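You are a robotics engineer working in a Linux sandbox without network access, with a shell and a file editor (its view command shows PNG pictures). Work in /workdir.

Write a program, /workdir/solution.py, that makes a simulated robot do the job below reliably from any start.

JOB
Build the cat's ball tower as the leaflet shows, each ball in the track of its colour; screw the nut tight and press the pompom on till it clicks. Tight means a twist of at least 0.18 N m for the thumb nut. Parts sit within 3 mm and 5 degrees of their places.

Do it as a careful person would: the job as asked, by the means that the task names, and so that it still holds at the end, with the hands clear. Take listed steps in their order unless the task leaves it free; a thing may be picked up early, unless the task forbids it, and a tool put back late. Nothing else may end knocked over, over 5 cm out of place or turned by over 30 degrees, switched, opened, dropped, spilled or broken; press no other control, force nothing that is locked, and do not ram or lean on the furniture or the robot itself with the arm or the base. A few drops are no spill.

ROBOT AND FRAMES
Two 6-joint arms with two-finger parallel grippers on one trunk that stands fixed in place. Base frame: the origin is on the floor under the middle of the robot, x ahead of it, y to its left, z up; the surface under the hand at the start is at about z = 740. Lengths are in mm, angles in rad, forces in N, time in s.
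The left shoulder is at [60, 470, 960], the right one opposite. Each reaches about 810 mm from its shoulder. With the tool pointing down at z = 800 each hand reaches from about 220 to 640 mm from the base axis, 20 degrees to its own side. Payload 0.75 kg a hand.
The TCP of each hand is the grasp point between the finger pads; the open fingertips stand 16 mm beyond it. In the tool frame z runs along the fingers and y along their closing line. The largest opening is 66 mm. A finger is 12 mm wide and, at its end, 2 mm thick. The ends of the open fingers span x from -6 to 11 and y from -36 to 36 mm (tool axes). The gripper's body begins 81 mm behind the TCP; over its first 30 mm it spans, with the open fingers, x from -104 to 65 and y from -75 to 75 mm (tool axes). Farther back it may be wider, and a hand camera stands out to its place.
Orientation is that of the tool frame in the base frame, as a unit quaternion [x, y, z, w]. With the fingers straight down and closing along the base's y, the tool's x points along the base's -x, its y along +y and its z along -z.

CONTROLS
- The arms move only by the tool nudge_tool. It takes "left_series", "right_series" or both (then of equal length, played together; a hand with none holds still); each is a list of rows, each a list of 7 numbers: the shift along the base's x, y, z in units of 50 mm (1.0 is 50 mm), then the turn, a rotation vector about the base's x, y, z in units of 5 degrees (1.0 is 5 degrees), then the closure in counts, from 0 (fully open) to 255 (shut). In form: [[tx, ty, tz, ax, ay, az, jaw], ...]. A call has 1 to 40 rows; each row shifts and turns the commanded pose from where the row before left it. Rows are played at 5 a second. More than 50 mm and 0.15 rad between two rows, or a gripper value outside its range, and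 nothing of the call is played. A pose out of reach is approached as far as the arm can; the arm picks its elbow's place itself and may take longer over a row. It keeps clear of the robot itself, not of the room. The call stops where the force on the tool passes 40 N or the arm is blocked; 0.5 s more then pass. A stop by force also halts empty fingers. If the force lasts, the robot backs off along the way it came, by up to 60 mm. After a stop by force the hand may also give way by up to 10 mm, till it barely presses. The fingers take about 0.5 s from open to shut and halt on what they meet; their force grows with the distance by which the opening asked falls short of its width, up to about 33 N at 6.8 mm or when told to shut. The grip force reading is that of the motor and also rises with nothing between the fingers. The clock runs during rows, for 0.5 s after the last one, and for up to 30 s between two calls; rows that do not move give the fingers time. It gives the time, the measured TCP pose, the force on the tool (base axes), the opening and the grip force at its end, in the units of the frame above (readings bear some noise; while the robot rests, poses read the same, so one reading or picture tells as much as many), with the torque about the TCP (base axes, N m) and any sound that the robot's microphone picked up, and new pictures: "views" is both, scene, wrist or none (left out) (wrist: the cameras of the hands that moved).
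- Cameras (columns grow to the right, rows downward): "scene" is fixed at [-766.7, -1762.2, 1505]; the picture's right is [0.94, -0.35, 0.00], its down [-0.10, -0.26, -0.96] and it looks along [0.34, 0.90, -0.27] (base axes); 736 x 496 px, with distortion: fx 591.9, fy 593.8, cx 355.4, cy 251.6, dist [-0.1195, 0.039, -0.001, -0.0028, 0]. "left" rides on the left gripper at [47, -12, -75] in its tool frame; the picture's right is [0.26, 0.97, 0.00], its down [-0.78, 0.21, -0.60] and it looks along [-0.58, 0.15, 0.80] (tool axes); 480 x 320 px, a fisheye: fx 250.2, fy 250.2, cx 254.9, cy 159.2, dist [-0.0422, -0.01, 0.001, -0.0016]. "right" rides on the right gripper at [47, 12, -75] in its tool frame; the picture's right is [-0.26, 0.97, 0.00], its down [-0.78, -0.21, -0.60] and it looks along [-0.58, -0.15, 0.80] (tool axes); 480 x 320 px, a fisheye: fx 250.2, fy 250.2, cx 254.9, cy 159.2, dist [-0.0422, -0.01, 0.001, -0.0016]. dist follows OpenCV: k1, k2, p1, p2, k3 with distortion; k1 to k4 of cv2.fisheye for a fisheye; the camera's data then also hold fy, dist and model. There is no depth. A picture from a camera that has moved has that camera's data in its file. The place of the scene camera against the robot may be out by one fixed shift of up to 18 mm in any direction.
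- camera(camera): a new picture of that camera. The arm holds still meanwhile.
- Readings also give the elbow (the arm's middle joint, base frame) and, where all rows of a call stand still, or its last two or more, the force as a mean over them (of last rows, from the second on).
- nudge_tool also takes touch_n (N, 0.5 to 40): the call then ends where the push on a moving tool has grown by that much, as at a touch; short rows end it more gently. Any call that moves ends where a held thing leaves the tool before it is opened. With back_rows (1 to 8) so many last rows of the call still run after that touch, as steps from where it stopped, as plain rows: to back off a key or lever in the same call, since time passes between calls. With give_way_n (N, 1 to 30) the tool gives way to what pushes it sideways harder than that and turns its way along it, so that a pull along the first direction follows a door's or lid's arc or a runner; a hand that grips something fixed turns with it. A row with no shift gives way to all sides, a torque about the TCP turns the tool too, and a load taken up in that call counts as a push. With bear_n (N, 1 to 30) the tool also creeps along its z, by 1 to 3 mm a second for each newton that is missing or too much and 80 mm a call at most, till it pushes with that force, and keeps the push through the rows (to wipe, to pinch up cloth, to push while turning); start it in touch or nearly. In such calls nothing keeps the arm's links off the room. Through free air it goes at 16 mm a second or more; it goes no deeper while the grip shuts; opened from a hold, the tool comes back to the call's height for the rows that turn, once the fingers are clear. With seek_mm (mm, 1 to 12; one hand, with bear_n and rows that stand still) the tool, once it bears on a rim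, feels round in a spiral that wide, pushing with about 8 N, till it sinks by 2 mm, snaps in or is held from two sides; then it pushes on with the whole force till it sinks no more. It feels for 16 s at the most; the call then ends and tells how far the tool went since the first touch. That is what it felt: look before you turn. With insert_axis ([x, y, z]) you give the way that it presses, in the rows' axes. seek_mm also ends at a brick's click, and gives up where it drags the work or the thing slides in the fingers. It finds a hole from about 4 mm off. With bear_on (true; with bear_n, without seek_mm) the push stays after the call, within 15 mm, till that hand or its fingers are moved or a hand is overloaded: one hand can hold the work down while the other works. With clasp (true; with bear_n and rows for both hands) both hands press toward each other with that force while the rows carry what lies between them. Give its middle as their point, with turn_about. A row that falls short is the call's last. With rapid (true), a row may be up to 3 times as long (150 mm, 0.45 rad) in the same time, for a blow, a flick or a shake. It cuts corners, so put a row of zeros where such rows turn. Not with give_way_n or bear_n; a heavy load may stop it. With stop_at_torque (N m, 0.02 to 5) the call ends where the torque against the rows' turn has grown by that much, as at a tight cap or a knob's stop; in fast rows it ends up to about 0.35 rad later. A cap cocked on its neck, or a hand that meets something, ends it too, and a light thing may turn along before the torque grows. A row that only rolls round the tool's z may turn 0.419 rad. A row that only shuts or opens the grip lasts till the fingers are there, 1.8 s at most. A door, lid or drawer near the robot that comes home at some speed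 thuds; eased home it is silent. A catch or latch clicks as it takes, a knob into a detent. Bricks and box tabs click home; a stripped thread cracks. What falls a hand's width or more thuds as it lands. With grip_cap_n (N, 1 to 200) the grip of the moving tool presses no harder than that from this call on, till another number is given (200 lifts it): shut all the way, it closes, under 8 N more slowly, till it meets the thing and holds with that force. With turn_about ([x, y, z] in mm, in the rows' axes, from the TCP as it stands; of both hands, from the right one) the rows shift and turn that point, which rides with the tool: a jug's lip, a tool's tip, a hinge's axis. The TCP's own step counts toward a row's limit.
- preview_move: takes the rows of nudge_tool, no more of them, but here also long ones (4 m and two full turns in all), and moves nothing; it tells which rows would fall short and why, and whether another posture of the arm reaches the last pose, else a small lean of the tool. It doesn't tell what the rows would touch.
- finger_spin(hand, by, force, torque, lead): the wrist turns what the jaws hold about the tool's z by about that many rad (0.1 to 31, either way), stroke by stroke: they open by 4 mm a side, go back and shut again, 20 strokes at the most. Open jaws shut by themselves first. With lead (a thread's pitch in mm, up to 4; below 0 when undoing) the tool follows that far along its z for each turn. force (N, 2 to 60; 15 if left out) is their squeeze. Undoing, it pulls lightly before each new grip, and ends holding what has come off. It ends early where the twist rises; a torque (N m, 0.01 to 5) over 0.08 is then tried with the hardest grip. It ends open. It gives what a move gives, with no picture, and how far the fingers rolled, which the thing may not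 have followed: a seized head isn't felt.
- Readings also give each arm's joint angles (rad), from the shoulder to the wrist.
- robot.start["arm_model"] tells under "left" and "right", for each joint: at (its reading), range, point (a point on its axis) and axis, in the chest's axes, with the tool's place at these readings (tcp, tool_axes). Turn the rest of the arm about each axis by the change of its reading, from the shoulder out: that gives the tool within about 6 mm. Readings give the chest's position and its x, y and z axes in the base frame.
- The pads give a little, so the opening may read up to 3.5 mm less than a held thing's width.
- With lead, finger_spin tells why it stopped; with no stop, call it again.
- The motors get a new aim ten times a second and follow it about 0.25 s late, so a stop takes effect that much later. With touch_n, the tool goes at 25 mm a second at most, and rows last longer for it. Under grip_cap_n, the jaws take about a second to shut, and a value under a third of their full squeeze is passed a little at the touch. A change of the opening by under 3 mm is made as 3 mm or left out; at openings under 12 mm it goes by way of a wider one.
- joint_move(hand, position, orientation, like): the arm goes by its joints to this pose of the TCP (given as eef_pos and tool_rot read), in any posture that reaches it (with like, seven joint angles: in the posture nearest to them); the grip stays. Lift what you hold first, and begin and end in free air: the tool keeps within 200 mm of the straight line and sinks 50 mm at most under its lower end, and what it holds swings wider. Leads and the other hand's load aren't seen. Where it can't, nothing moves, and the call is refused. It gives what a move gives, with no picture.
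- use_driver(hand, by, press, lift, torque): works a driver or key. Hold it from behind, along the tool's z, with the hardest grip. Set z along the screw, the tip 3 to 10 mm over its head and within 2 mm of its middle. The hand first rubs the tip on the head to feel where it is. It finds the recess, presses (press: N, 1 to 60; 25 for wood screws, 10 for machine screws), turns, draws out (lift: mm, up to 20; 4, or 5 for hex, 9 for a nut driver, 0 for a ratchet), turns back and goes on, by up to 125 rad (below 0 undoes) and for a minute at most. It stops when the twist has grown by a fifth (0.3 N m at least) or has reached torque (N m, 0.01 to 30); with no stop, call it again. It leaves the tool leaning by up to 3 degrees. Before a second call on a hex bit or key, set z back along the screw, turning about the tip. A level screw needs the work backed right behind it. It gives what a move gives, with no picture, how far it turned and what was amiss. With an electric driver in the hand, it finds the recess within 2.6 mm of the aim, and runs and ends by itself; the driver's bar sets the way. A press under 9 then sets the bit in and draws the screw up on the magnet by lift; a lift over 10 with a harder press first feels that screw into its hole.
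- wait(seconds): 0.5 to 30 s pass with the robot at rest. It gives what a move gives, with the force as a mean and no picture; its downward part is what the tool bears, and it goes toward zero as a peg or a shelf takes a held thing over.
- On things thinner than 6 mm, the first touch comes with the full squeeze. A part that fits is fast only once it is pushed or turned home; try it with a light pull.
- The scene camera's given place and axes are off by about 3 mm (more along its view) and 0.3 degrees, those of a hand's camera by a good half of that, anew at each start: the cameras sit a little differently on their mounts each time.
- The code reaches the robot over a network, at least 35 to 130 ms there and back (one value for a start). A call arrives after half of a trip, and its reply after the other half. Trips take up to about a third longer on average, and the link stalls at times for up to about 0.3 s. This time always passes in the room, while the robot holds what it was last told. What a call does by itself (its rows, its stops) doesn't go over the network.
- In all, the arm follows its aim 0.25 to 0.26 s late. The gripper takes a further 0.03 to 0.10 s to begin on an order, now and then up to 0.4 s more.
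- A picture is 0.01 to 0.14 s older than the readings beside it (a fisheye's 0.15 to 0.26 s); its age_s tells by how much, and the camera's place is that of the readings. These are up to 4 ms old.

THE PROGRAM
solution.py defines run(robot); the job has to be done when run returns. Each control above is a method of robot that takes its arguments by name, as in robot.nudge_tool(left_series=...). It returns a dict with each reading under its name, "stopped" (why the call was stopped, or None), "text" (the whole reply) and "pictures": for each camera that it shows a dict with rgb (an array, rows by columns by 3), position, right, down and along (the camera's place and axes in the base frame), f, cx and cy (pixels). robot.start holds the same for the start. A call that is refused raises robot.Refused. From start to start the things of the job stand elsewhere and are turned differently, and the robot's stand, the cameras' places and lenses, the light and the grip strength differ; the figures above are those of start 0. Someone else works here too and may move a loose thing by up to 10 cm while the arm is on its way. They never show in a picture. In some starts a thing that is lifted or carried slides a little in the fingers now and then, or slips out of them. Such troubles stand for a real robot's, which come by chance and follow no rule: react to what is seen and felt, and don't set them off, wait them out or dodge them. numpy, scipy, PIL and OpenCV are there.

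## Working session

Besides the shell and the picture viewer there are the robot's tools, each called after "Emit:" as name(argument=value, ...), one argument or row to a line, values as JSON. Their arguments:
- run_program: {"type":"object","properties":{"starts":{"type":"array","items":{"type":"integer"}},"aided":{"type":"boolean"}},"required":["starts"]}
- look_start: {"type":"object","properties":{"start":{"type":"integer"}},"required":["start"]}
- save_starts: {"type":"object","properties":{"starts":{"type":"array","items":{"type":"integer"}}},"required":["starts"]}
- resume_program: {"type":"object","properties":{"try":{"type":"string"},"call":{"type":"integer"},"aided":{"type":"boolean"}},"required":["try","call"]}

Start 0 reads:
time_s: 0.0
left_eef_pos: [276.5, 84.5, 1067.5]
left_tool_rot: [0.002, 1.0, 0.008, -0.004]
left_contact_force: [-0.6, -1.3, -0.6]
left_torque: [-0.01, -0.03, -0.01]
left_opening: 66.0
left_finger_force: 0.0
left_joint angles: [1.059, 0.309, 0.0, 1.129, 0.0, 1.719, 1.054]
left_elbow: [133.0, 341.0, 1228.0]
right_eef_pos: [269.1, -104.2, 1069.5]
right_tool_rot: [-0.002, 1.0, -0.007, -0.004]
right_contact_force: [0.3, -0.2, -1.0]
right_torque: [-0.03, -0.01, -0.01]
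right_opening: 66.0
right_finger_force: 0.0
right_joint angles: [1.051, 0.229, 0.0, 1.239, 0.0, 1.689, 1.047]
right_elbow: [122.8, -360.8, 1239.0]
chest position: [-0.0, 0.1, 960.0]
chest axes: [[1.0, -0.0002, 0.0], [0.0002, 1.0, 0.0], [0.0, 0.0, 1.0]]
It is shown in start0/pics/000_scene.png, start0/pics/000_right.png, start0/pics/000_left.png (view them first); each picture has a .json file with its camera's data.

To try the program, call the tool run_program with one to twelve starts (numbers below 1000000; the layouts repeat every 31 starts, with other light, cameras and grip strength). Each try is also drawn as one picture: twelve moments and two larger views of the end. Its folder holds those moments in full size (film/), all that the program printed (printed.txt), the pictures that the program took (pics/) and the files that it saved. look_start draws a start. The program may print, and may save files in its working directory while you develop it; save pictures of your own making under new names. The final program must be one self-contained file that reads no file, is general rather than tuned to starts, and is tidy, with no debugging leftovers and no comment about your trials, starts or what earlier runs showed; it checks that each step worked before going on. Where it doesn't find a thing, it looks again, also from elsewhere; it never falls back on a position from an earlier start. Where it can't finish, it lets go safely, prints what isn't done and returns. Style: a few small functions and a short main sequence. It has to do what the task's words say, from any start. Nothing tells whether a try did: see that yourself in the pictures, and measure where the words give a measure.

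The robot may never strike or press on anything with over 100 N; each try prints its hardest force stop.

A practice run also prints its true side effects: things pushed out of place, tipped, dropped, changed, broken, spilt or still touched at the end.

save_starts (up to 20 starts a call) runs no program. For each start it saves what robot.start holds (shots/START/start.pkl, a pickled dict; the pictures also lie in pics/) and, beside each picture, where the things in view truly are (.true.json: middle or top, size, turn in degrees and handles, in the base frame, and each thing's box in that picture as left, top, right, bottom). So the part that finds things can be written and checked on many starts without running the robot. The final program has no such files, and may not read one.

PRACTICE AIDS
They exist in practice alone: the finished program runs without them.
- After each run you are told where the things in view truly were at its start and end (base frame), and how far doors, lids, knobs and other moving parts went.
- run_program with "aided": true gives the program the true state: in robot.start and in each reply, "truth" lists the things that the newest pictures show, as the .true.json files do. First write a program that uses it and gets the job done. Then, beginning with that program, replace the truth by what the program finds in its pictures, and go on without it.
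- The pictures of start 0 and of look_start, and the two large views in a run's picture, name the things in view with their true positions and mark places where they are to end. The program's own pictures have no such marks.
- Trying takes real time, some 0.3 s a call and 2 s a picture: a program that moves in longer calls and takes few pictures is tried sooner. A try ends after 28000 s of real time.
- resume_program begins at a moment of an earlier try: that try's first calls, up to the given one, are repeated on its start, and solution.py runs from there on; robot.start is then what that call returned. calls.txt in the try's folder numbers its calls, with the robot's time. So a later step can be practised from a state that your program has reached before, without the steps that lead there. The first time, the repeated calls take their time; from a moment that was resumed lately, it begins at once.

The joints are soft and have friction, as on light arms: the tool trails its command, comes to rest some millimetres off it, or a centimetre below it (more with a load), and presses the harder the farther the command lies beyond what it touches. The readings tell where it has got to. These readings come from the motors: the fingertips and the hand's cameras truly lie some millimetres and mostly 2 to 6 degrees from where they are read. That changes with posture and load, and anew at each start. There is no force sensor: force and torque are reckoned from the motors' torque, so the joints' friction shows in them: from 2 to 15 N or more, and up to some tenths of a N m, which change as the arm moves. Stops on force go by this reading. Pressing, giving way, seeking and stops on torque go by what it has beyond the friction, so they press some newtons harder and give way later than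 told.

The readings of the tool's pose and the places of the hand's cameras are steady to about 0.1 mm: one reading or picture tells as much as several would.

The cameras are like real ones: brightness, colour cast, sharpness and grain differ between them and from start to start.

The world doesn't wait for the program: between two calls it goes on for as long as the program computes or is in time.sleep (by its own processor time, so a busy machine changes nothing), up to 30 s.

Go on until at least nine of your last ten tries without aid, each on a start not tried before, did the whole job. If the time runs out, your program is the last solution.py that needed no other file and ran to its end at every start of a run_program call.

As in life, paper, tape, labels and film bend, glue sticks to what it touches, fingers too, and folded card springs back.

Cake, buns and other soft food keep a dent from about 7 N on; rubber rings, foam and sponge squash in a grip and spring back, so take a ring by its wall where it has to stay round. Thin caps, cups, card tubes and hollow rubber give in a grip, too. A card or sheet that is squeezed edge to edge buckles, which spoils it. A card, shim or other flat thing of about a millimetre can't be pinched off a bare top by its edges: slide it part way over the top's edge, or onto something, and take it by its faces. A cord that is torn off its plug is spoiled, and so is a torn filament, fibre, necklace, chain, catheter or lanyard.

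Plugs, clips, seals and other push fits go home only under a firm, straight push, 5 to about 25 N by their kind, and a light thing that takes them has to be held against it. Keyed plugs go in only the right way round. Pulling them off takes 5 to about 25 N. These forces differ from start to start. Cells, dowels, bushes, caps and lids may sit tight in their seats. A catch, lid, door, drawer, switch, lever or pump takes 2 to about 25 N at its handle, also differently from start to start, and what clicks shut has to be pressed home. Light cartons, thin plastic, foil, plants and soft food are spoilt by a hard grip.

```bash
cd /workdir; ls -laR . | head -50; cat start0/pics/*.json; nproc; free -g; python3 -V
```

```text
.:
total 16
drwxr-xr-x  4 agent agent 4096 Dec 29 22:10 .
drwxr-xr-x 22 root  root  4096 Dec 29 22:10 ..
drwxr-xr-x  2 agent agent 4096 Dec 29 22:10 pics
drwxr-xr-x  3 agent agent 4096 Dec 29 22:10 start0

./pics:
total 8
drwxr-xr-x 2 agent agent 4096 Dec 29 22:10 .
drwxr-xr-x 4 agent agent 4096 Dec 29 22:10 ..

./start0:
total 12
drwxr-xr-x 3 agent agent 4096 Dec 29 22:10 .
drwxr-xr-x 4 agent agent 4096 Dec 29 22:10 ..
drwxr-xr-x 2 agent agent 4096 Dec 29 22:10 pics

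./start0/pics:
total 1020
drwxr-xr-x 2 agent agent   4096 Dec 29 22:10 .
drwxr-xr-x 3 agent agent   4096 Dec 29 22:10 ..
-rw-r--r-- 1 agent agent    270 Jan  1  1970 000_left.json
-rw-r--r-- 1 agent agent 232919 Jan  1  1970 000_left.png
-rw-r--r-- 1 agent agent    273 Jan  1  1970 000_right.json
-rw-r--r-- 1 agent agent 239610 Jan  1  1970 000_right.png
-rw-r--r-- 1 agent agent    276 Jan  1  1970 000_scene.json
-rw-r--r-- 1 agent agent 545285 Jan  1  1970 000_scene.png
{"position": [230.2, 71.8, 1141.8], "right": [-0.2512, 0.9678, 0.0165], "down": [0.7806, 0.1925, 0.5946], "along": [0.5723, 0.1623, -0.8039], "f": 250.2, "cx": 254.9, "cy": 159.2, "fy": 250.2, "dist": [-0.0422, -0.01, 0.001, -0.0016], "model": "fisheye", "age_s": 0.185}{"position": [222.5, -91.3, 1145.5], "right": [0.2531, 0.9674, -0.0145], "down": [0.7804, -0.1952, 0.5941], "along": [0.5719, -0.1617, -0.8042], "f": 250.2, "cx": 254.9, "cy": 159.2, "fy": 250.2, "dist": [-0.0422, -0.01, 0.001, -0.0016], "model": "fisheye", "age_s": 0.187}{"position": [-766.7, -1762.2, 1505.0], "right": [0.9372, -0.3489, 0.0], "down": [-0.095, -0.2551, -0.9622], "along": [0.3357, 0.9018, -0.2722], "f": 591.9, "cx": 355.4, "cy": 251.6, "fy": 593.8, "dist": [-0.1195, 0.039, -0.001, -0.0028, 0], "model": "radial", "age_s": 0.022}2
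               total        used        free      shared  buff/cache   available
Mem:               3           0           3           0           0           3
Swap:              0           0           0
Python 3.13.15
```

View /workdir/start0/pics/000_scene.png

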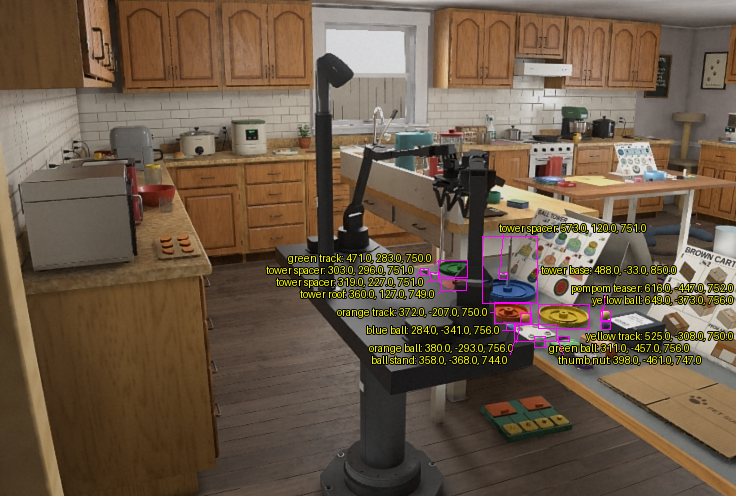

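View /workdir/start0/pics/000_left.png

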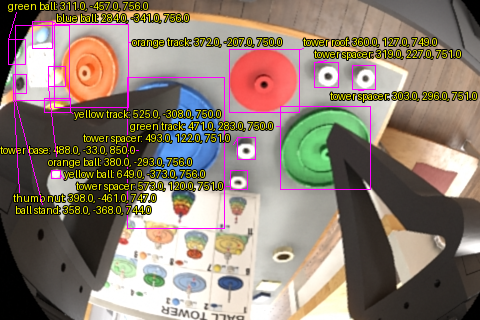

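View /workdir/start0/pics/000_right.png

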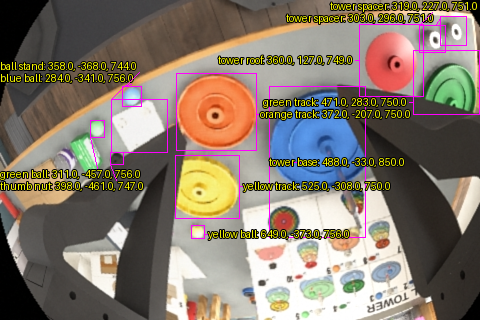

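Emit:
save_starts(
  starts=[0,1,2,3,4,5,6,7,8,9,10,11,12,13,14,15,16,17,18,19],
)

```text
shots/0: start.pkl, pics/000_scene.true.json, pics/000_right.true.json, pics/000_left.true.json
shots/1: start.pkl, pics/000_scene.true.json, pics/000_right.true.json, pics/000_left.true.json
shots/2: start.pkl, pics/000_scene.true.json, pics/000_right.true.json, pics/000_left.true.json
shots/3: start.pkl, pics/000_scene.true.json, pics/000_right.true.json, pics/000_left.true.json
shots/4: start.pkl, pics/000_scene.true.json, pics/000_right.true.json, pics/000_left.true.json
shots/5: start.pkl, pics/000_scene.true.json, pics/000_right.true.json, pics/000_left.true.json
shots/6: start.pkl, pics/000_scene.true.json, pics/000_right.true.json, pics/000_left.true.json
shots/7: start.pkl, pics/000_scene.true.json, pics/000_right.true.json, pics/000_left.true.json
shots/8: start.pkl, pics/000_scene.true.json, pics/000_right.true.json, pics/000_left.true.json
shots/9: start.pkl, pics/000_scene.true.json, pics/000_right.true.json, pics/000_left.true.json
shots/10: start.pkl, pics/000_scene.true.json, pics/000_right.true.json, pics/000_left.true.json
shots/11: start.pkl, pics/000_scene.true.json, pics/000_right.true.json, pics/000_left.true.json
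shots/12: start.pkl, pics/000_scene.true.json, pics/000_right.true.json, pics/000_left.true.json
shots/13: start.pkl, pics/000_scene.true.json, pics/000_right.true.json, pics/000_left.true.json
shots/14: start.pkl, pics/000_scene.true.json, pics/000_right.true.json, pics/000_left.true.json
shots/15: start.pkl, pics/000_scene.true.json, pics/000_right.true.json, pics/000_left.true.json
shots/16: start.pkl, pics/000_scene.true.json, pics/000_right.true.json, pics/000_left.true.json
shots/17: start.pkl, pics/000_scene.true.json, pics/000_right.true.json, pics/000_left.true.json
shots/18: start.pkl, pics/000_scene.true.json, pics/000_right.true.json, pics/000_left.true.json
shots/19: start.pkl, pics/000_scene.true.json, pics/000_right.true.json, pics/000_left.true.json
```

Emit:
look_start(
  start=1,
)

```text
time_s: 0.0
left_eef_pos: [326.8, 133.8, 1058.7]
left_tool_rot: [0.001, 1.0, 0.006, -0.004]
left_contact_force: [-0.3, -0.1, 0.2]
left_torque: [0.01, 0.01, -0.02]
left_opening: 65.9
left_finger_force: 0.0
left_joint angles: [0.901, 0.255, 0.0, 1.239, 0.0, 1.663, 0.897]
left_elbow: [143.0, 366.0, 1235.0]
right_eef_pos: [317.0, -155.6, 1033.3]
right_tool_rot: [-0.002, 1.0, -0.006, -0.005]
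right_contact_force: [-0.1, 0.1, 0.2]
right_torque: [0.02, -0.05, 0.02]
right_opening: 65.9
right_finger_force: 0.0
right_joint angles: [0.885, 0.171, 0.0, 1.442, 0.0, 1.546, 0.881]
right_elbow: [128.8, -384.9, 1246.0]
chest position: [0.1, 0.2, 960.1]
chest axes: [[1.0, 0.0, 0.0], [0.0, 1.0, 0.0], [0.0, 0.0, 1.0]]
pictures: runs/002_start1/pics/000_scene.png, runs/002_start1/pics/000_right.png, runs/002_start1/pics/000_left.png
```

Emit:
save_starts(
  starts=[20,21,22,23,24,25,26,27,28,29,30,31,32,33,34,35,36,37,38,39],
)

```text
shots/20: start.pkl, pics/000_scene.true.json, pics/000_right.true.json, pics/000_left.true.json
shots/21: start.pkl, pics/000_scene.true.json, pics/000_right.true.json, pics/000_left.true.json
shots/22: start.pkl, pics/000_scene.true.json, pics/000_right.true.json, pics/000_left.true.json
shots/23: start.pkl, pics/000_scene.true.json, pics/000_right.true.json, pics/000_left.true.json
shots/24: start.pkl, pics/000_scene.true.json, pics/000_right.true.json, pics/000_left.true.json
shots/25: start.pkl, pics/000_scene.true.json, pics/000_right.true.json, pics/000_left.true.json
shots/26: start.pkl, pics/000_scene.true.json, pics/000_right.true.json, pics/000_left.true.json
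shots/27: start.pkl, pics/000_scene.true.json, pics/000_right.true.json, pics/000_left.true.json
shots/28: start.pkl, pics/000_scene.true.json, pics/000_right.true.json, pics/000_left.true.json
shots/29: start.pkl, pics/000_scene.true.json, pics/000_right.true.json, pics/000_left.true.json
shots/30: start.pkl, pics/000_scene.true.json, pics/000_right.true.json, pics/000_left.true.json
shots/31: start.pkl, pics/000_scene.true.json, pics/000_right.true.json, pics/000_left.true.json
shots/32: start.pkl, pics/000_scene.true.json, pics/000_right.true.json, pics/000_left.true.json
shots/33: start.pkl, pics/000_scene.true.json, pics/000_right.true.json, pics/000_left.true.json
shots/34: start.pkl, pics/000_scene.true.json, pics/000_right.true.json, pics/000_left.true.json
shots/35: start.pkl, pics/000_scene.true.json, pics/000_right.true.json, pics/000_left.true.json
shots/36: start.pkl, pics/000_scene.true.json, pics/000_right.true.json, pics/000_left.true.json
shots/37: start.pkl, pics/000_scene.true.json, pics/000_right.true.json, pics/000_left.true.json
shots/38: start.pkl, pics/000_scene.true.json, pics/000_right.true.json, pics/000_left.true.json
shots/39: start.pkl, pics/000_scene.true.json, pics/000_right.true.json, pics/000_left.true.json
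```

```bash
cd /workdir; ls -R shots/0; cat shots/0/pics/000_scene.true.json; echo; python3 -c "
import pickle
d=pickle.load(open('shots/0/start.pkl','rb'))
for k,v in d.items():
    if k!='pictures': print(k,':',v)
for k,v in d['pictures'].items():
    print(k,{a:(b if a!='rgb' else b.shape) for a,b in v.items()})
"; pip list 2>/dev/null
```

```text
shots/0:
pics
start.pkl

shots/0/pics:
000_left.json
000_left.png
000_left.true.json
000_right.json
000_right.png
000_right.true.json
000_scene.json
000_scene.png
000_scene.true.json
{"time_s": 0.0, "things": [{"name": "tower base", "centre": [488.0, -33.0, 850.0], "size": [212.0, 212.0, 221.0], "yaw": -90.0, "tilt": 0, "foot_top_z": [740.0, 961.0], "box": [482, 236, 537, 303]}, {"name": "blue ball", "centre": [284.0, -341.0, 756.0], "size": [32.0, 32.0, 32.0], "yaw": -133.0, "tilt": 0, "foot_top_z": [740.0, 772.0], "box": [506, 323, 515, 330]}, {"name": "tower spacer", "centre": [303.0, 296.0, 751.0], "size": [34.0, 34.0, 22.0], "yaw": 165.0, "tilt": 0, "foot_top_z": [740.0, 762.0], "box": [420, 268, 428, 275]}, {"name": "green track", "centre": [471.0, 283.0, 750.0], "size": [188.0, 188.0, 20.0], "yaw": -86.0, "tilt": 0, "foot_top_z": [740.0, 760.0], "box": [438, 260, 467, 277]}, {"name": "green ball", "centre": [311.0, -457.0, 756.0], "size": [32.0, 32.0, 32.0], "yaw": 84.0, "tilt": 0, "foot_top_z": [740.0, 772.0], "box": [534, 336, 545, 347]}, {"name": "tower spacer", "centre": [319.0, 227.0, 751.0], "size": [34.0, 34.0, 22.0], "yaw": 16.0, "tilt": 0, "foot_top_z": [740.0, 762.0], "box": [430, 272, 439, 280]}, {"name": "yellow track", "centre": [525.0, -308.0, 750.0], "size": [164.0, 164.0, 20.0], "yaw": -90.0, "tilt": 0, "foot_top_z": [740.0, 760.0], "box": [538, 304, 589, 328]}, {"name": "yellow ball", "centre": [649.0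, -373.0, 756.0], "size": [32.0, 32.0, 32.0], "yaw": -5.0, "tilt": 0, "foot_top_z": [740.0, 772.0], "box": [600, 310, 610, 320]}, {"name": "tower spacer", "centre": [493.0, 122.0, 751.0], "size": [34.0, 34.0, 22.0], "yaw": -73.0, "tilt": 0, "foot_top_z": [740.0, 762.0]}, {"name": "orange track", "centre": [372.0, -207.0, 750.0], "size": [140.0, 140.0, 20.0], "yaw": -90.0, "tilt": 0, "foot_top_z": [740.0, 760.0], "box": [494, 302, 530, 323]}, {"name": "orange ball", "centre": [380.0, -293.0, 756.0], "size": [32.0, 32.0, 32.0], "yaw": -79.0, "tilt": 124, "foot_top_z": [732.0, 780.0], "box": [520, 313, 531, 323]}, {"name": "tower spacer", "centre": [573.0, 120.0, 751.0], "size": [34.0, 34.0, 22.0], "yaw": -97.0, "tilt": 0, "foot_top_z": [740.0, 762.0], "box": [499, 272, 507, 279]}, {"name": "tower roof", "centre": [360.0, 127.0, 749.0], "size": [116.0, 116.0, 18.0], "yaw": -90.0, "tilt": 0, "foot_top_z": [740.0, 758.0], "box": [441, 279, 466, 290]}, {"name": "thumb nut", "centre": [398.0, -461.0, 747.0], "size": [32.0, 32.0, 14.0], "yaw": 161.0, "tilt": 0, "foot_top_z": [740.0, 754.0], "box": [558, 336, 569, 341]}, {"name": "pompom teaser", "centre": [616.0, -447.0, 752.0], "size": [24.0, 24.0, 77.0], "yaw": -23.0, "tilt": 91, "foot_top_z": [739.0, 764.0], "box": [601, 321, 610, 329]}, {"name": "ball stand", "centre": [358.0, -368.0, 744.0], "size": [104.0, 104.0, 8.0], "yaw": -90.0, "tilt": 0, "foot_top_z": [740.0, 748.0], "box": [514, 324, 556, 341]}]}
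stopped : None
text : time_s: 0.0
left_eef_pos: [276.5, 84.5, 1067.5]
left_tool_rot: [0.002, 1.0, 0.008, -0.004]
left_contact_force: [-0.6, -1.3, -0.6]
left_torque: [-0.01, -0.03, -0.01]
left_opening: 66.0
left_finger_force: 0.0
left_joint angles: [1.059, 0.309, 0.0, 1.129, 0.0, 1.719, 1.054]
left_elbow: [133.0, 341.0, 1228.0]
right_eef_pos: [269.1, -104.2, 1069.5]
right_tool_rot: [-0.002, 1.0, -0.007, -0.004]
right_contact_force: [0.3, -0.2, -1.0]
right_torque: [-0.03, -0.01, -0.01]
right_opening: 66.0
right_finger_force: 0.0
right_joint angles: [1.051, 0.229, 0.0, 1.239, 0.0, 1.689, 1.047]
right_elbow: [122.8, -360.8, 1239.0]
chest position: [-0.0, 0.1, 960.0]
chest axes: [[1.0, -0.0002, 0.0], [0.0002, 1.0, 0.0], [0.0, 0.0, 1.0]]
time_s : 0.0
left_eef_pos : [276.5, 84.5, 1067.5]
left_tool_rot : [0.002, 1.0, 0.008, -0.004]
left_contact_force : [-0.6, -1.3, -0.6]
left_torque : [-0.01, -0.03, -0.01]
left_opening : 66.0
left_finger_force : 0.0
left_joint angles : [1.059, 0.309, 0.0, 1.129, 0.0, 1.719, 1.054]
left_elbow : [133.0, 341.0, 1228.0]
right_eef_pos : [269.1, -104.2, 1069.5]
right_tool_rot : [-0.002, 1.0, -0.007, -0.004]
right_contact_force : [0.3, -0.2, -1.0]
right_torque : [-0.03, -0.01, -0.01]
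right_opening : 66.0
right_finger_force : 0.0
right_joint angles : [1.051, 0.229, 0.0, 1.239, 0.0, 1.689, 1.047]
right_elbow : [122.8, -360.8, 1239.0]
chest position : [-0.0, 0.1, 960.0]
chest axes : [[1.0, -0.0002, 0.0], [0.0002, 1.0, 0.0], [0.0, 0.0, 1.0]]
arm_model : {'left': {'at': [1.05959, 0.30945, 0.0, 1.12905, -0.0007, 1.72002, 1.05453], 'range': [[-3.05433, 3.05433], [-1.81514, 1.22173], [0.0, 0.0], [0.03491, 3.10669], [-3.05433, 3.05433], [-1.8326, 2.19911], [-3.05433, 3.05433]], 'point': [[60.0, 470.0, -48.1], [60.0, 470.0, 0.0], [60.0, 470.0, 0.0], [132.5, 340.8, 267.6], [229.4, 167.9, 294.0], [277.9, 81.5, 307.2], [277.1, 83.1, 202.4]], 'axis': [[0.0, 0.0, -1.0], [0.8721, 0.4892, 0.0], [0.0, 0.0, 0.0], [0.8721, 0.4892, 0.0], [-0.485, 0.8645, -0.1319], [0.8721, 0.4893, 0.0007], [0.0077, -0.0151, 0.9999]], 'slides': [False, False, False, False, False, False, False], 'tcp': [276.5, 84.5, 107.5], 'tool_axes': [[-1.0, 0.0041, 0.0069], [0.0042, 0.9999, 0.0151], [-0.0069, 0.0151, -0.9999]]}, 'right': {'at': [1.05139, 0.22899, 0.0, 1.23901, 0.00017, 1.68896, 1.04702], 'range': [[-3.05433, 3.05433], [-1.81514, 1.22173], [0.0, 0.0], [0.03491, 3.10669], [-3.05433, 3.05433], [-1.8326, 2.19911], [-3.05433, 3.05433]], 'point': [[60.0, -470.0, -48.0], [60.0, -470.0, 0.0], [60.0, -470.0, 0.0], [122.6, -360.6, 278.7], [221.3, -187.8, 299.2], [270.7, -101.5, 309.5], [269.9, -102.9, 204.7]], 'axis': [[0.0, 0.0, 1.0], [-0.8681, 0.4964, 0.0], [0.0, 0.0, 0.0], [-0.8681, 0.4964, 0.0], [0.4938, 0.8635, 0.1027], [-0.8681, 0.4964, 0.0002], [-0.0077, -0.0131, -0.9999]], 'slides': [False, False, False, False, False, False, False], 'tcp': [269.2, -104.1, 109.7], 'tool_axes': [[-1.0, -0.0036, 0.007], [-0.0037, 0.9999, -0.0131], [-0.007, -0.0131, -0.9999]]}}
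scene {'position': array([ -766.7, -1762.2,  1505. ]), 'right': array([ 0.9372, -0.3489,  0.    ]), 'down': array([-0.095 , -0.2551, -0.9622]), 'along': array([ 0.3357,  0.9018, -0.2722]), 'f': 591.9, 'cx': 355.4, 'cy': 251.6, 'fy': 593.8, 'dist': array([-0.1195,  0.039 , -0.001 , -0.0028,  0.    ]), 'model': 'radial', 'age_s': 0.022, 'rgb': (496, 736, 3)}
right {'position': array([ 222.5,  -91.3, 1145.5]), 'right': array([ 0.2531,  0.9674, -0.0145]), 'down': array([ 0.7804, -0.1952,  0.5941]), 'along': array([ 0.5719, -0.1617, -0.8042]), 'f': 250.2, 'cx': 254.9, 'cy': 159.2, 'fy': 250.2, 'dist': array([-0.0422, -0.01  ,  0.001 , -0.0016]), 'model': 'fisheye', 'age_s': 0.187, 'rgb': (320, 480, 3)}
left {'position': array([ 230.2,   71.8, 1141.8]), 'right': array([-0.2512,  0.9678,  0.0165]), 'down': array([0.7806, 0.1925, 0.5946]), 'along': array([ 0.5723,  0.1623, -0.8039]), 'f': 250.2, 'cx': 254.9, 'cy': 159.2, 'fy': 250.2, 'dist': array([-0.0422, -0.01  ,  0.001 , -0.0016]), 'model': 'fisheye', 'age_s': 0.185, 'rgb': (320, 480, 3)}
```

```bash
cd /workdir; pip list 2>/dev/null; python3 -c "
import cv2,numpy,scipy,PIL;print(cv2.__version__,numpy.__version__,scipy.__version__,PIL.__version__)
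import json
for s in range(32):
    d=json.load(open(f'shots/{s}/pics/000_scene.true.json'))
    print(s,len(d['things']),' | '.join('%s %d,%d (%d)'%(t['name'].replace('tower ',''),t['centre'][0],t['centre'][1],t['size'][0]) for t in sorted(d['things'],key=lambda t:t['name'])))
"
```

```text
4.12.0 2.3.5 1.16.1 12.3.0
0 16 ball stand 358,-368 (104) | blue ball 284,-341 (32) | green ball 311,-457 (32) | green track 471,283 (188) | orange ball 380,-293 (32) | orange track 372,-207 (140) | pompom teaser 616,-447 (24) | thumb nut 398,-461 (32) | base 488,-33 (212) | roof 360,127 (116) | spacer 303,296 (34) | spacer 319,227 (34) | spacer 493,122 (34) | spacer 573,120 (34) | yellow ball 649,-373 (32) | yellow track 525,-308 (164)
1 16 ball stand 338,-357 (104) | blue ball 487,-185 (32) | green ball 476,-437 (32) | green track 500,262 (188) | orange ball 393,-456 (32) | orange track 372,-208 (140) | pompom teaser 668,-316 (24) | thumb nut 574,-459 (32) | base 488,-32 (212) | roof 350,137 (116) | spacer 367,288 (34) | spacer 337,-23 (34) | spacer 315,356 (34) | spacer 467,127 (34) | yellow ball 427,-460 (32) | yellow track 525,-307 (164)
2 16 ball stand 358,-368 (104) | blue ball 632,-458 (32) | green ball 313,-46 (32) | green track 477,283 (188) | orange ball 418,-278 (32) | orange track 362,-211 (140) | pompom teaser 277,-449 (24) | thumb nut 453,-438 (32) | base 488,-33 (212) | roof 360,127 (116) | spacer 330,19 (34) | spacer 335,284 (34) | spacer 490,144 (34) | spacer 544,121 (34) | yellow ball 363,-458 (32) | yellow track 525,-308 (164)
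3 16 ball stand 358,-418 (104) | blue ball 671,-505 (32) | green ball 330,-426 (32) | green track 490,226 (188) | orange ball 300,-510 (32) | orange track 363,-270 (140) | pompom teaser 502,-525 (24) | thumb nut 511,-241 (32) | base 488,-83 (212) | roof 360,77 (116) | spacer 334,189 (34) | spacer 347,302 (34) | spacer 517,69 (34) | spacer 580,71 (34) | yellow ball 592,-493 (32) | yellow track 525,-358 (164)
4 16 ball stand 339,-370 (104) | blue ball 398,-465 (32) | green ball 292,-362 (32) | green track 476,277 (188) | orange ball 366,-331 (32) | orange track 372,-208 (140) | pompom teaser 580,-433 (24) | thumb nut 469,-457 (32) | base 488,-32 (212) | roof 360,127 (116) | spacer 321,231 (34) | spacer 343,-98 (34) | spacer 324,313 (34) | spacer 511,128 (34) | yellow ball 306,-466 (32) | yellow track 525,-307 (164)
5 16 ball stand 408,-418 (104) | blue ball 325,-367 (32) | green ball 377,-387 (32) | green track 553,201 (188) | orange ball 518,-488 (32) | orange track 422,-258 (140) | pompom teaser 697,-379 (24) | thumb nut 366,-514 (32) | base 538,-83 (212) | roof 379,97 (116) | spacer 381,221 (34) | spacer 382,283 (34) | spacer 501,70 (34) | spacer 605,59 (34) | yellow ball 369,-123 (32) | yellow track 575,-358 (164)
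6 16 ball stand 358,-418 (104) | blue ball 535,-479 (32) | green ball 281,-378 (32) | green track 498,238 (188) | orange ball 358,-511 (32) | orange track 372,-258 (140) | pompom teaser 689,-357 (24) | thumb nut 698,-438 (32) | base 488,-83 (212) | roof 360,77 (116) | spacer 294,249 (34) | spacer 360,217 (34) | spacer 319,311 (34) | spacer 471,69 (34) | yellow ball 477,-243 (32) | yellow track 525,-358 (164)
7 16 ball stand 411,-365 (104) | blue ball 712,-398 (32) | green ball 516,-440 (32) | green track 550,262 (188) | orange ball 426,-430 (32) | orange track 408,-219 (140) | pompom teaser 575,-449 (24) | thumb nut 368,-459 (32) | base 538,-33 (212) | roof 410,127 (116) | spacer 403,332 (34) | spacer 395,253 (34) | spacer 376,-99 (34) | spacer 622,120 (34) | yellow ball 382,-332 (32) | yellow track 575,-308 (164)
8 16 ball stand 357,-404 (104) | blue ball 352,-493 (32) | green ball 519,-232 (32) | green track 500,212 (188) | orange ball 365,-433 (32) | orange track 372,-258 (140) | pompom teaser 455,-463 (24) | thumb nut 765,-369 (32) | base 488,-82 (212) | roof 335,86 (116) | spacer 358,237 (34) | spacer 299,232 (34) | spacer 323,-49 (34) | spacer 362,318 (34) | yellow ball 548,-486 (32) | yellow track 525,-357 (164)
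9 16 ball stand 408,-418 (104) | blue ball 314,-526 (32) | green ball 403,-515 (32) | green track 550,212 (188) | orange ball 331,-407 (32) | orange track 422,-257 (140) | pompom teaser 747,-391 (24) | thumb nut 509,-483 (32) | base 538,-83 (212) | roof 410,77 (116) | spacer 356,204 (34) | spacer 374,317 (34) | spacer 382,-117 (34) | spacer 558,66 (34) | yellow ball 362,-348 (32) | yellow track 575,-358 (164)
10 16 ball stand 408,-418 (104) | blue ball 316,-399 (32) | green ball 439,-513 (32) | green track 550,212 (188) | orange ball 356,-514 (32) | orange track 422,-258 (140) | pompom teaser 523,-514 (24) | thumb nut 612,-497 (32) | base 538,-83 (212) | roof 396,108 (116) | spacer 371,309 (34) | spacer 415,223 (34) | spacer 544,70 (34) | spacer 614,75 (34) | yellow ball 347,-138 (32) | yellow track 575,-358 (164)
11 16 ball stand 358,-467 (104) | blue ball 273,-487 (32) | green ball 684,-416 (32) | green track 490,177 (188) | orange ball 455,-559 (32) | orange track 372,-308 (140) | pompom teaser 585,-558 (24) | thumb nut 366,-568 (32) | base 488,-132 (212) | roof 360,27 (116) | spacer 343,177 (34) | spacer 493,28 (34) | spacer 305,-105 (34) | spacer 560,26 (34) | yellow ball 273,-429 (32) | yellow track 525,-407 (164)
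12 16 ball stand 408,-418 (104) | blue ball 414,-540 (32) | green ball 352,-511 (32) | green track 535,244 (188) | orange ball 586,-497 (32) | orange track 415,-278 (140) | pompom teaser 512,-516 (24) | thumb nut 707,-422 (32) | base 538,-83 (212) | roof 410,77 (116) | spacer 367,295 (34) | spacer 370,177 (34) | spacer 390,-135 (34) | spacer 563,106 (34) | yellow ball 561,-222 (32) | yellow track 575,-358 (164)
13 16 ball stand 458,-417 (104) | blue ball 531,-480 (32) | green ball 388,-360 (32) | green track 614,273 (188) | orange ball 692,-495 (32) | orange track 472,-258 (140) | pompom teaser 597,-220 (24) | thumb nut 768,-353 (32) | base 588,-82 (212) | roof 460,77 (116) | spacer 431,-24 (34) | spacer 414,218 (34) | spacer 419,-86 (34) | spacer 576,102 (34) | yellow ball 389,-497 (32) | yellow track 625,-357 (164)
14 16 ball stand 358,-368 (104) | blue ball 546,-456 (32) | green ball 480,-470 (32) | green track 560,296 (188) | orange ball 351,-346 (32) | orange track 354,-220 (140) | pompom teaser 577,-180 (24) | thumb nut 304,-455 (32) | base 488,-33 (212) | roof 345,146 (116) | spacer 291,311 (34) | spacer 380,291 (34) | spacer 313,-75 (34) | spacer 331,375 (34) | yellow ball 710,-307 (32) | yellow track 525,-308 (164)
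15 16 ball stand 358,-368 (104) | blue ball 305,-461 (32) | green ball 518,-182 (32) | green track 499,270 (188) | orange ball 408,-453 (32) | orange track 369,-213 (140) | pompom teaser 692,-364 (24) | thumb nut 468,-454 (32) | base 488,-32 (212) | roof 346,147 (116) | spacer 308,310 (34) | spacer 357,246 (34) | spacer 447,126 (34) | spacer 501,137 (34) | yellow ball 386,-371 (32) | yellow track 525,-307 (164)
16 16 ball stand 358,-368 (104) | blue ball 314,-455 (32) | green ball 339,-365 (32) | green track 484,278 (188) | orange ball 389,-399 (32) | orange track 372,-208 (140) | pompom teaser 748,-346 (24) | thumb nut 276,-328 (32) | base 488,-33 (212) | roof 360,127 (116) | spacer 323,352 (34) | spacer 307,252 (34) | spacer 322,-76 (34) | spacer 309,-13 (34) | yellow ball 389,-337 (32) | yellow track 537,-342 (164)
17 16 ball stand 359,-370 (104) | blue ball 402,-465 (32) | green ball 348,-461 (32) | green track 504,260 (188) | orange ball 269,-383 (32) | orange track 356,-229 (140) | pompom teaser 506,-187 (24) | thumb nut 459,-435 (32) | base 488,-33 (212) | roof 352,148 (116) | spacer 364,318 (34) | spacer 333,-69 (34) | spacer 317,42 (34) | spacer 540,125 (34) | yellow ball 433,-394 (32) | yellow track 525,-308 (164)
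18 16 ball stand 358,-368 (104) | blue ball 296,-451 (32) | green ball 693,-284 (32) | green track 500,262 (188) | orange ball 566,-183 (32) | orange track 361,-215 (140) | pompom teaser 586,-452 (24) | thumb nut 743,-357 (32) | base 488,-33 (212) | roof 360,127 (116) | spacer 308,316 (34) | spacer 334,251 (34) | spacer 368,347 (34) | spacer 277,239 (34) | yellow ball 509,-188 (32) | yellow track 525,-308 (164)
19 16 ball stand 358,-368 (104) | blue ball 297,-463 (32) | green ball 310,-30 (32) | green track 500,262 (188) | orange ball 414,-461 (32) | orange track 364,-217 (140) | pompom teaser 705,-349 (24) | thumb nut 491,-438 (32) | base 488,-33 (212) | roof 348,140 (116) | spacer 341,316 (34) | spacer 279,372 (34) | spacer 496,122 (34) | spacer 574,121 (34) | yellow ball 288,-328 (32) | yellow track 525,-308 (164)
20 16 ball stand 362,-421 (104) | blue ball 644,-498 (32) | green ball 394,-519 (32) | green track 500,212 (188) | orange ball 398,-406 (32) | orange track 372,-258 (140) | pompom teaser 703,-389 (24) | thumb nut 488,-490 (32) | base 488,-83 (212) | roof 346,96 (116) | spacer 308,204 (34) | spacer 489,78 (34) | spacer 558,81 (34) | spacer 341,-93 (34) | yellow ball 563,-221 (32) | yellow track 525,-358 (164)
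21 16 ball stand 396,-352 (104) | blue ball 457,-497 (32) | green ball 360,-343 (32) | green track 620,301 (188) | orange ball 390,-465 (32) | orange track 422,-208 (140) | pompom teaser 722,-302 (24) | thumb nut 509,-437 (32) | base 538,-33 (212) | roof 410,127 (116) | spacer 348,320 (34) | spacer 351,-77 (34) | spacer 472,258 (34) | spacer 604,166 (34) | yellow ball 710,-427 (32) | yellow track 575,-308 (164)
22 16 ball stand 358,-367 (104) | blue ball 478,-430 (32) | green ball 320,-455 (32) | green track 481,276 (188) | orange ball 334,-365 (32) | orange track 365,-229 (140) | pompom teaser 760,-335 (24) | thumb nut 538,-456 (32) | base 488,-32 (212) | roof 360,127 (116) | spacer 314,236 (34) | spacer 306,350 (34) | spacer 328,-87 (34) | spacer 526,140 (34) | yellow ball 389,-336 (32) | yellow track 525,-307 (164)
23 16 ball stand 354,-365 (104) | blue ball 561,-458 (32) | green ball 337,-99 (32) | green track 500,262 (188) | orange ball 330,-374 (32) | orange track 353,-221 (140) | pompom teaser 495,-198 (24) | thumb nut 403,-464 (32) | base 488,-32 (212) | roof 360,127 (116) | spacer 299,389 (34) | spacer 365,286 (34) | spacer 561,-187 (34) | spacer 572,115 (34) | yellow ball 310,-457 (32) | yellow track 525,-307 (164)
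24 16 ball stand 355,-351 (104) | blue ball 506,-183 (32) | green ball 403,-466 (32) | green track 500,262 (188) | orange ball 574,-447 (32) | orange track 372,-208 (140) | pompom teaser 712,-395 (24) | thumb nut 330,-466 (32) | base 488,-33 (212) | roof 360,127 (116) | spacer 338,286 (34) | spacer 502,121 (34) | spacer 309,-98 (34) | spacer 332,-27 (34) | yellow ball 399,-336 (32) | yellow track 525,-308 (164)
25 16 ball stand 408,-368 (104) | blue ball 413,-366 (32) | green ball 372,-42 (32) | green track 550,262 (188) | orange ball 350,-465 (32) | orange track 410,-216 (140) | pompom teaser 676,-446 (24) | thumb nut 587,-461 (32) | base 538,-33 (212) | roof 399,147 (116) | spacer 417,354 (34) | spacer 418,284 (34) | spacer 556,132 (34) | spacer 619,123 (34) | yellow ball 323,-401 (32) | yellow track 575,-308 (164)
26 16 ball stand 358,-367 (104) | blue ball 564,-437 (32) | green ball 312,-94 (32) | green track 487,276 (188) | orange ball 314,-433 (32) | orange track 358,-215 (140) | pompom teaser 530,-185 (24) | thumb nut 682,-418 (32) | base 488,-32 (212) | roof 360,127 (116) | spacer 347,369 (34) | spacer 294,260 (34) | spacer 462,141 (34) | spacer 352,249 (34) | yellow ball 317,-15 (32) | yellow track 525,-307 (164)
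27 16 ball stand 408,-368 (104) | blue ball 352,-466 (32) | green ball 698,-435 (32) | green track 550,262 (188) | orange ball 436,-464 (32) | orange track 400,-209 (140) | pompom teaser 604,-177 (24) | thumb nut 508,-467 (32) | base 538,-33 (212) | roof 393,130 (116) | spacer 413,347 (34) | spacer 390,6 (34) | spacer 354,251 (34) | spacer 412,267 (34) | yellow ball 376,-80 (32) | yellow track 575,-308 (164)
28 16 ball stand 296,-382 (104) | blue ball 606,-357 (32) | green ball 282,-361 (32) | green track 436,274 (188) | orange ball 237,-447 (32) | orange track 306,-221 (140) | pompom teaser 594,-458 (24) | thumb nut 448,-425 (32) | base 438,-32 (212) | roof 310,127 (116) | spacer 267,340 (34) | spacer 301,261 (34) | spacer 498,125 (34) | spacer 282,-26 (34) | yellow ball 271,-88 (32) | yellow track 475,-307 (164)
29 16 ball stand 363,-353 (104) | blue ball 560,-186 (32) | green ball 282,-314 (32) | green track 488,272 (188) | orange ball 392,-460 (32) | orange track 372,-208 (140) | pompom teaser 696,-422 (24) | thumb nut 486,-461 (32) | base 488,-33 (212) | roof 360,127 (116) | spacer 313,338 (34) | spacer 308,245 (34) | spacer 325,-38 (34) | spacer 498,131 (34) | yellow ball 372,-389 (32) | yellow track 525,-308 (164)
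30 16 ball stand 358,-368 (104) | blue ball 424,-469 (32) | green ball 339,-287 (32) | green track 500,262 (188) | orange ball 333,-452 (32) | orange track 372,-208 (140) | pompom teaser 723,-340 (24) | thumb nut 491,-445 (32) | base 488,-33 (212) | roof 344,134 (116) | spacer 329,341 (34) | spacer 316,256 (34) | spacer 480,129 (34) | spacer 573,122 (34) | yellow ball 573,-451 (32) | yellow track 525,-308 (164)
31 16 ball stand 358,-368 (104) | blue ball 284,-341 (32) | green ball 311,-457 (32) | green track 471,283 (188) | orange ball 380,-293 (32) | orange track 372,-207 (140) | pompom teaser 616,-447 (24) | thumb nut 398,-461 (32) | base 488,-33 (212) | roof 360,127 (116) | spacer 303,296 (34) | spacer 319,227 (34) | spacer 493,122 (34) | spacer 573,120 (34) | yellow ball 649,-373 (32) | yellow track 525,-308 (164)
```

```bash
cd /workdir; mkdir -p tmp; python3 -c "
import cv2,numpy as np
for k in range(2):
  rows=[]
  for s in range(4*k,4*k+4):
    l=cv2.imread(f'shots/{s}/pics/000_left.png');r=cv2.imread(f'shots/{s}/pics/000_right.png');c=cv2.imread(f'shots/{s}/pics/000_scene.png')
    c=cv2.resize(c,(475,320))
    rows.append(np.hstack([l[::-1,::-1],r[::-1,::-1],c]))
  cv2.imwrite(f'tmp/m{k}.png',np.vstack(rows))
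"
```

```text
(no output)
```

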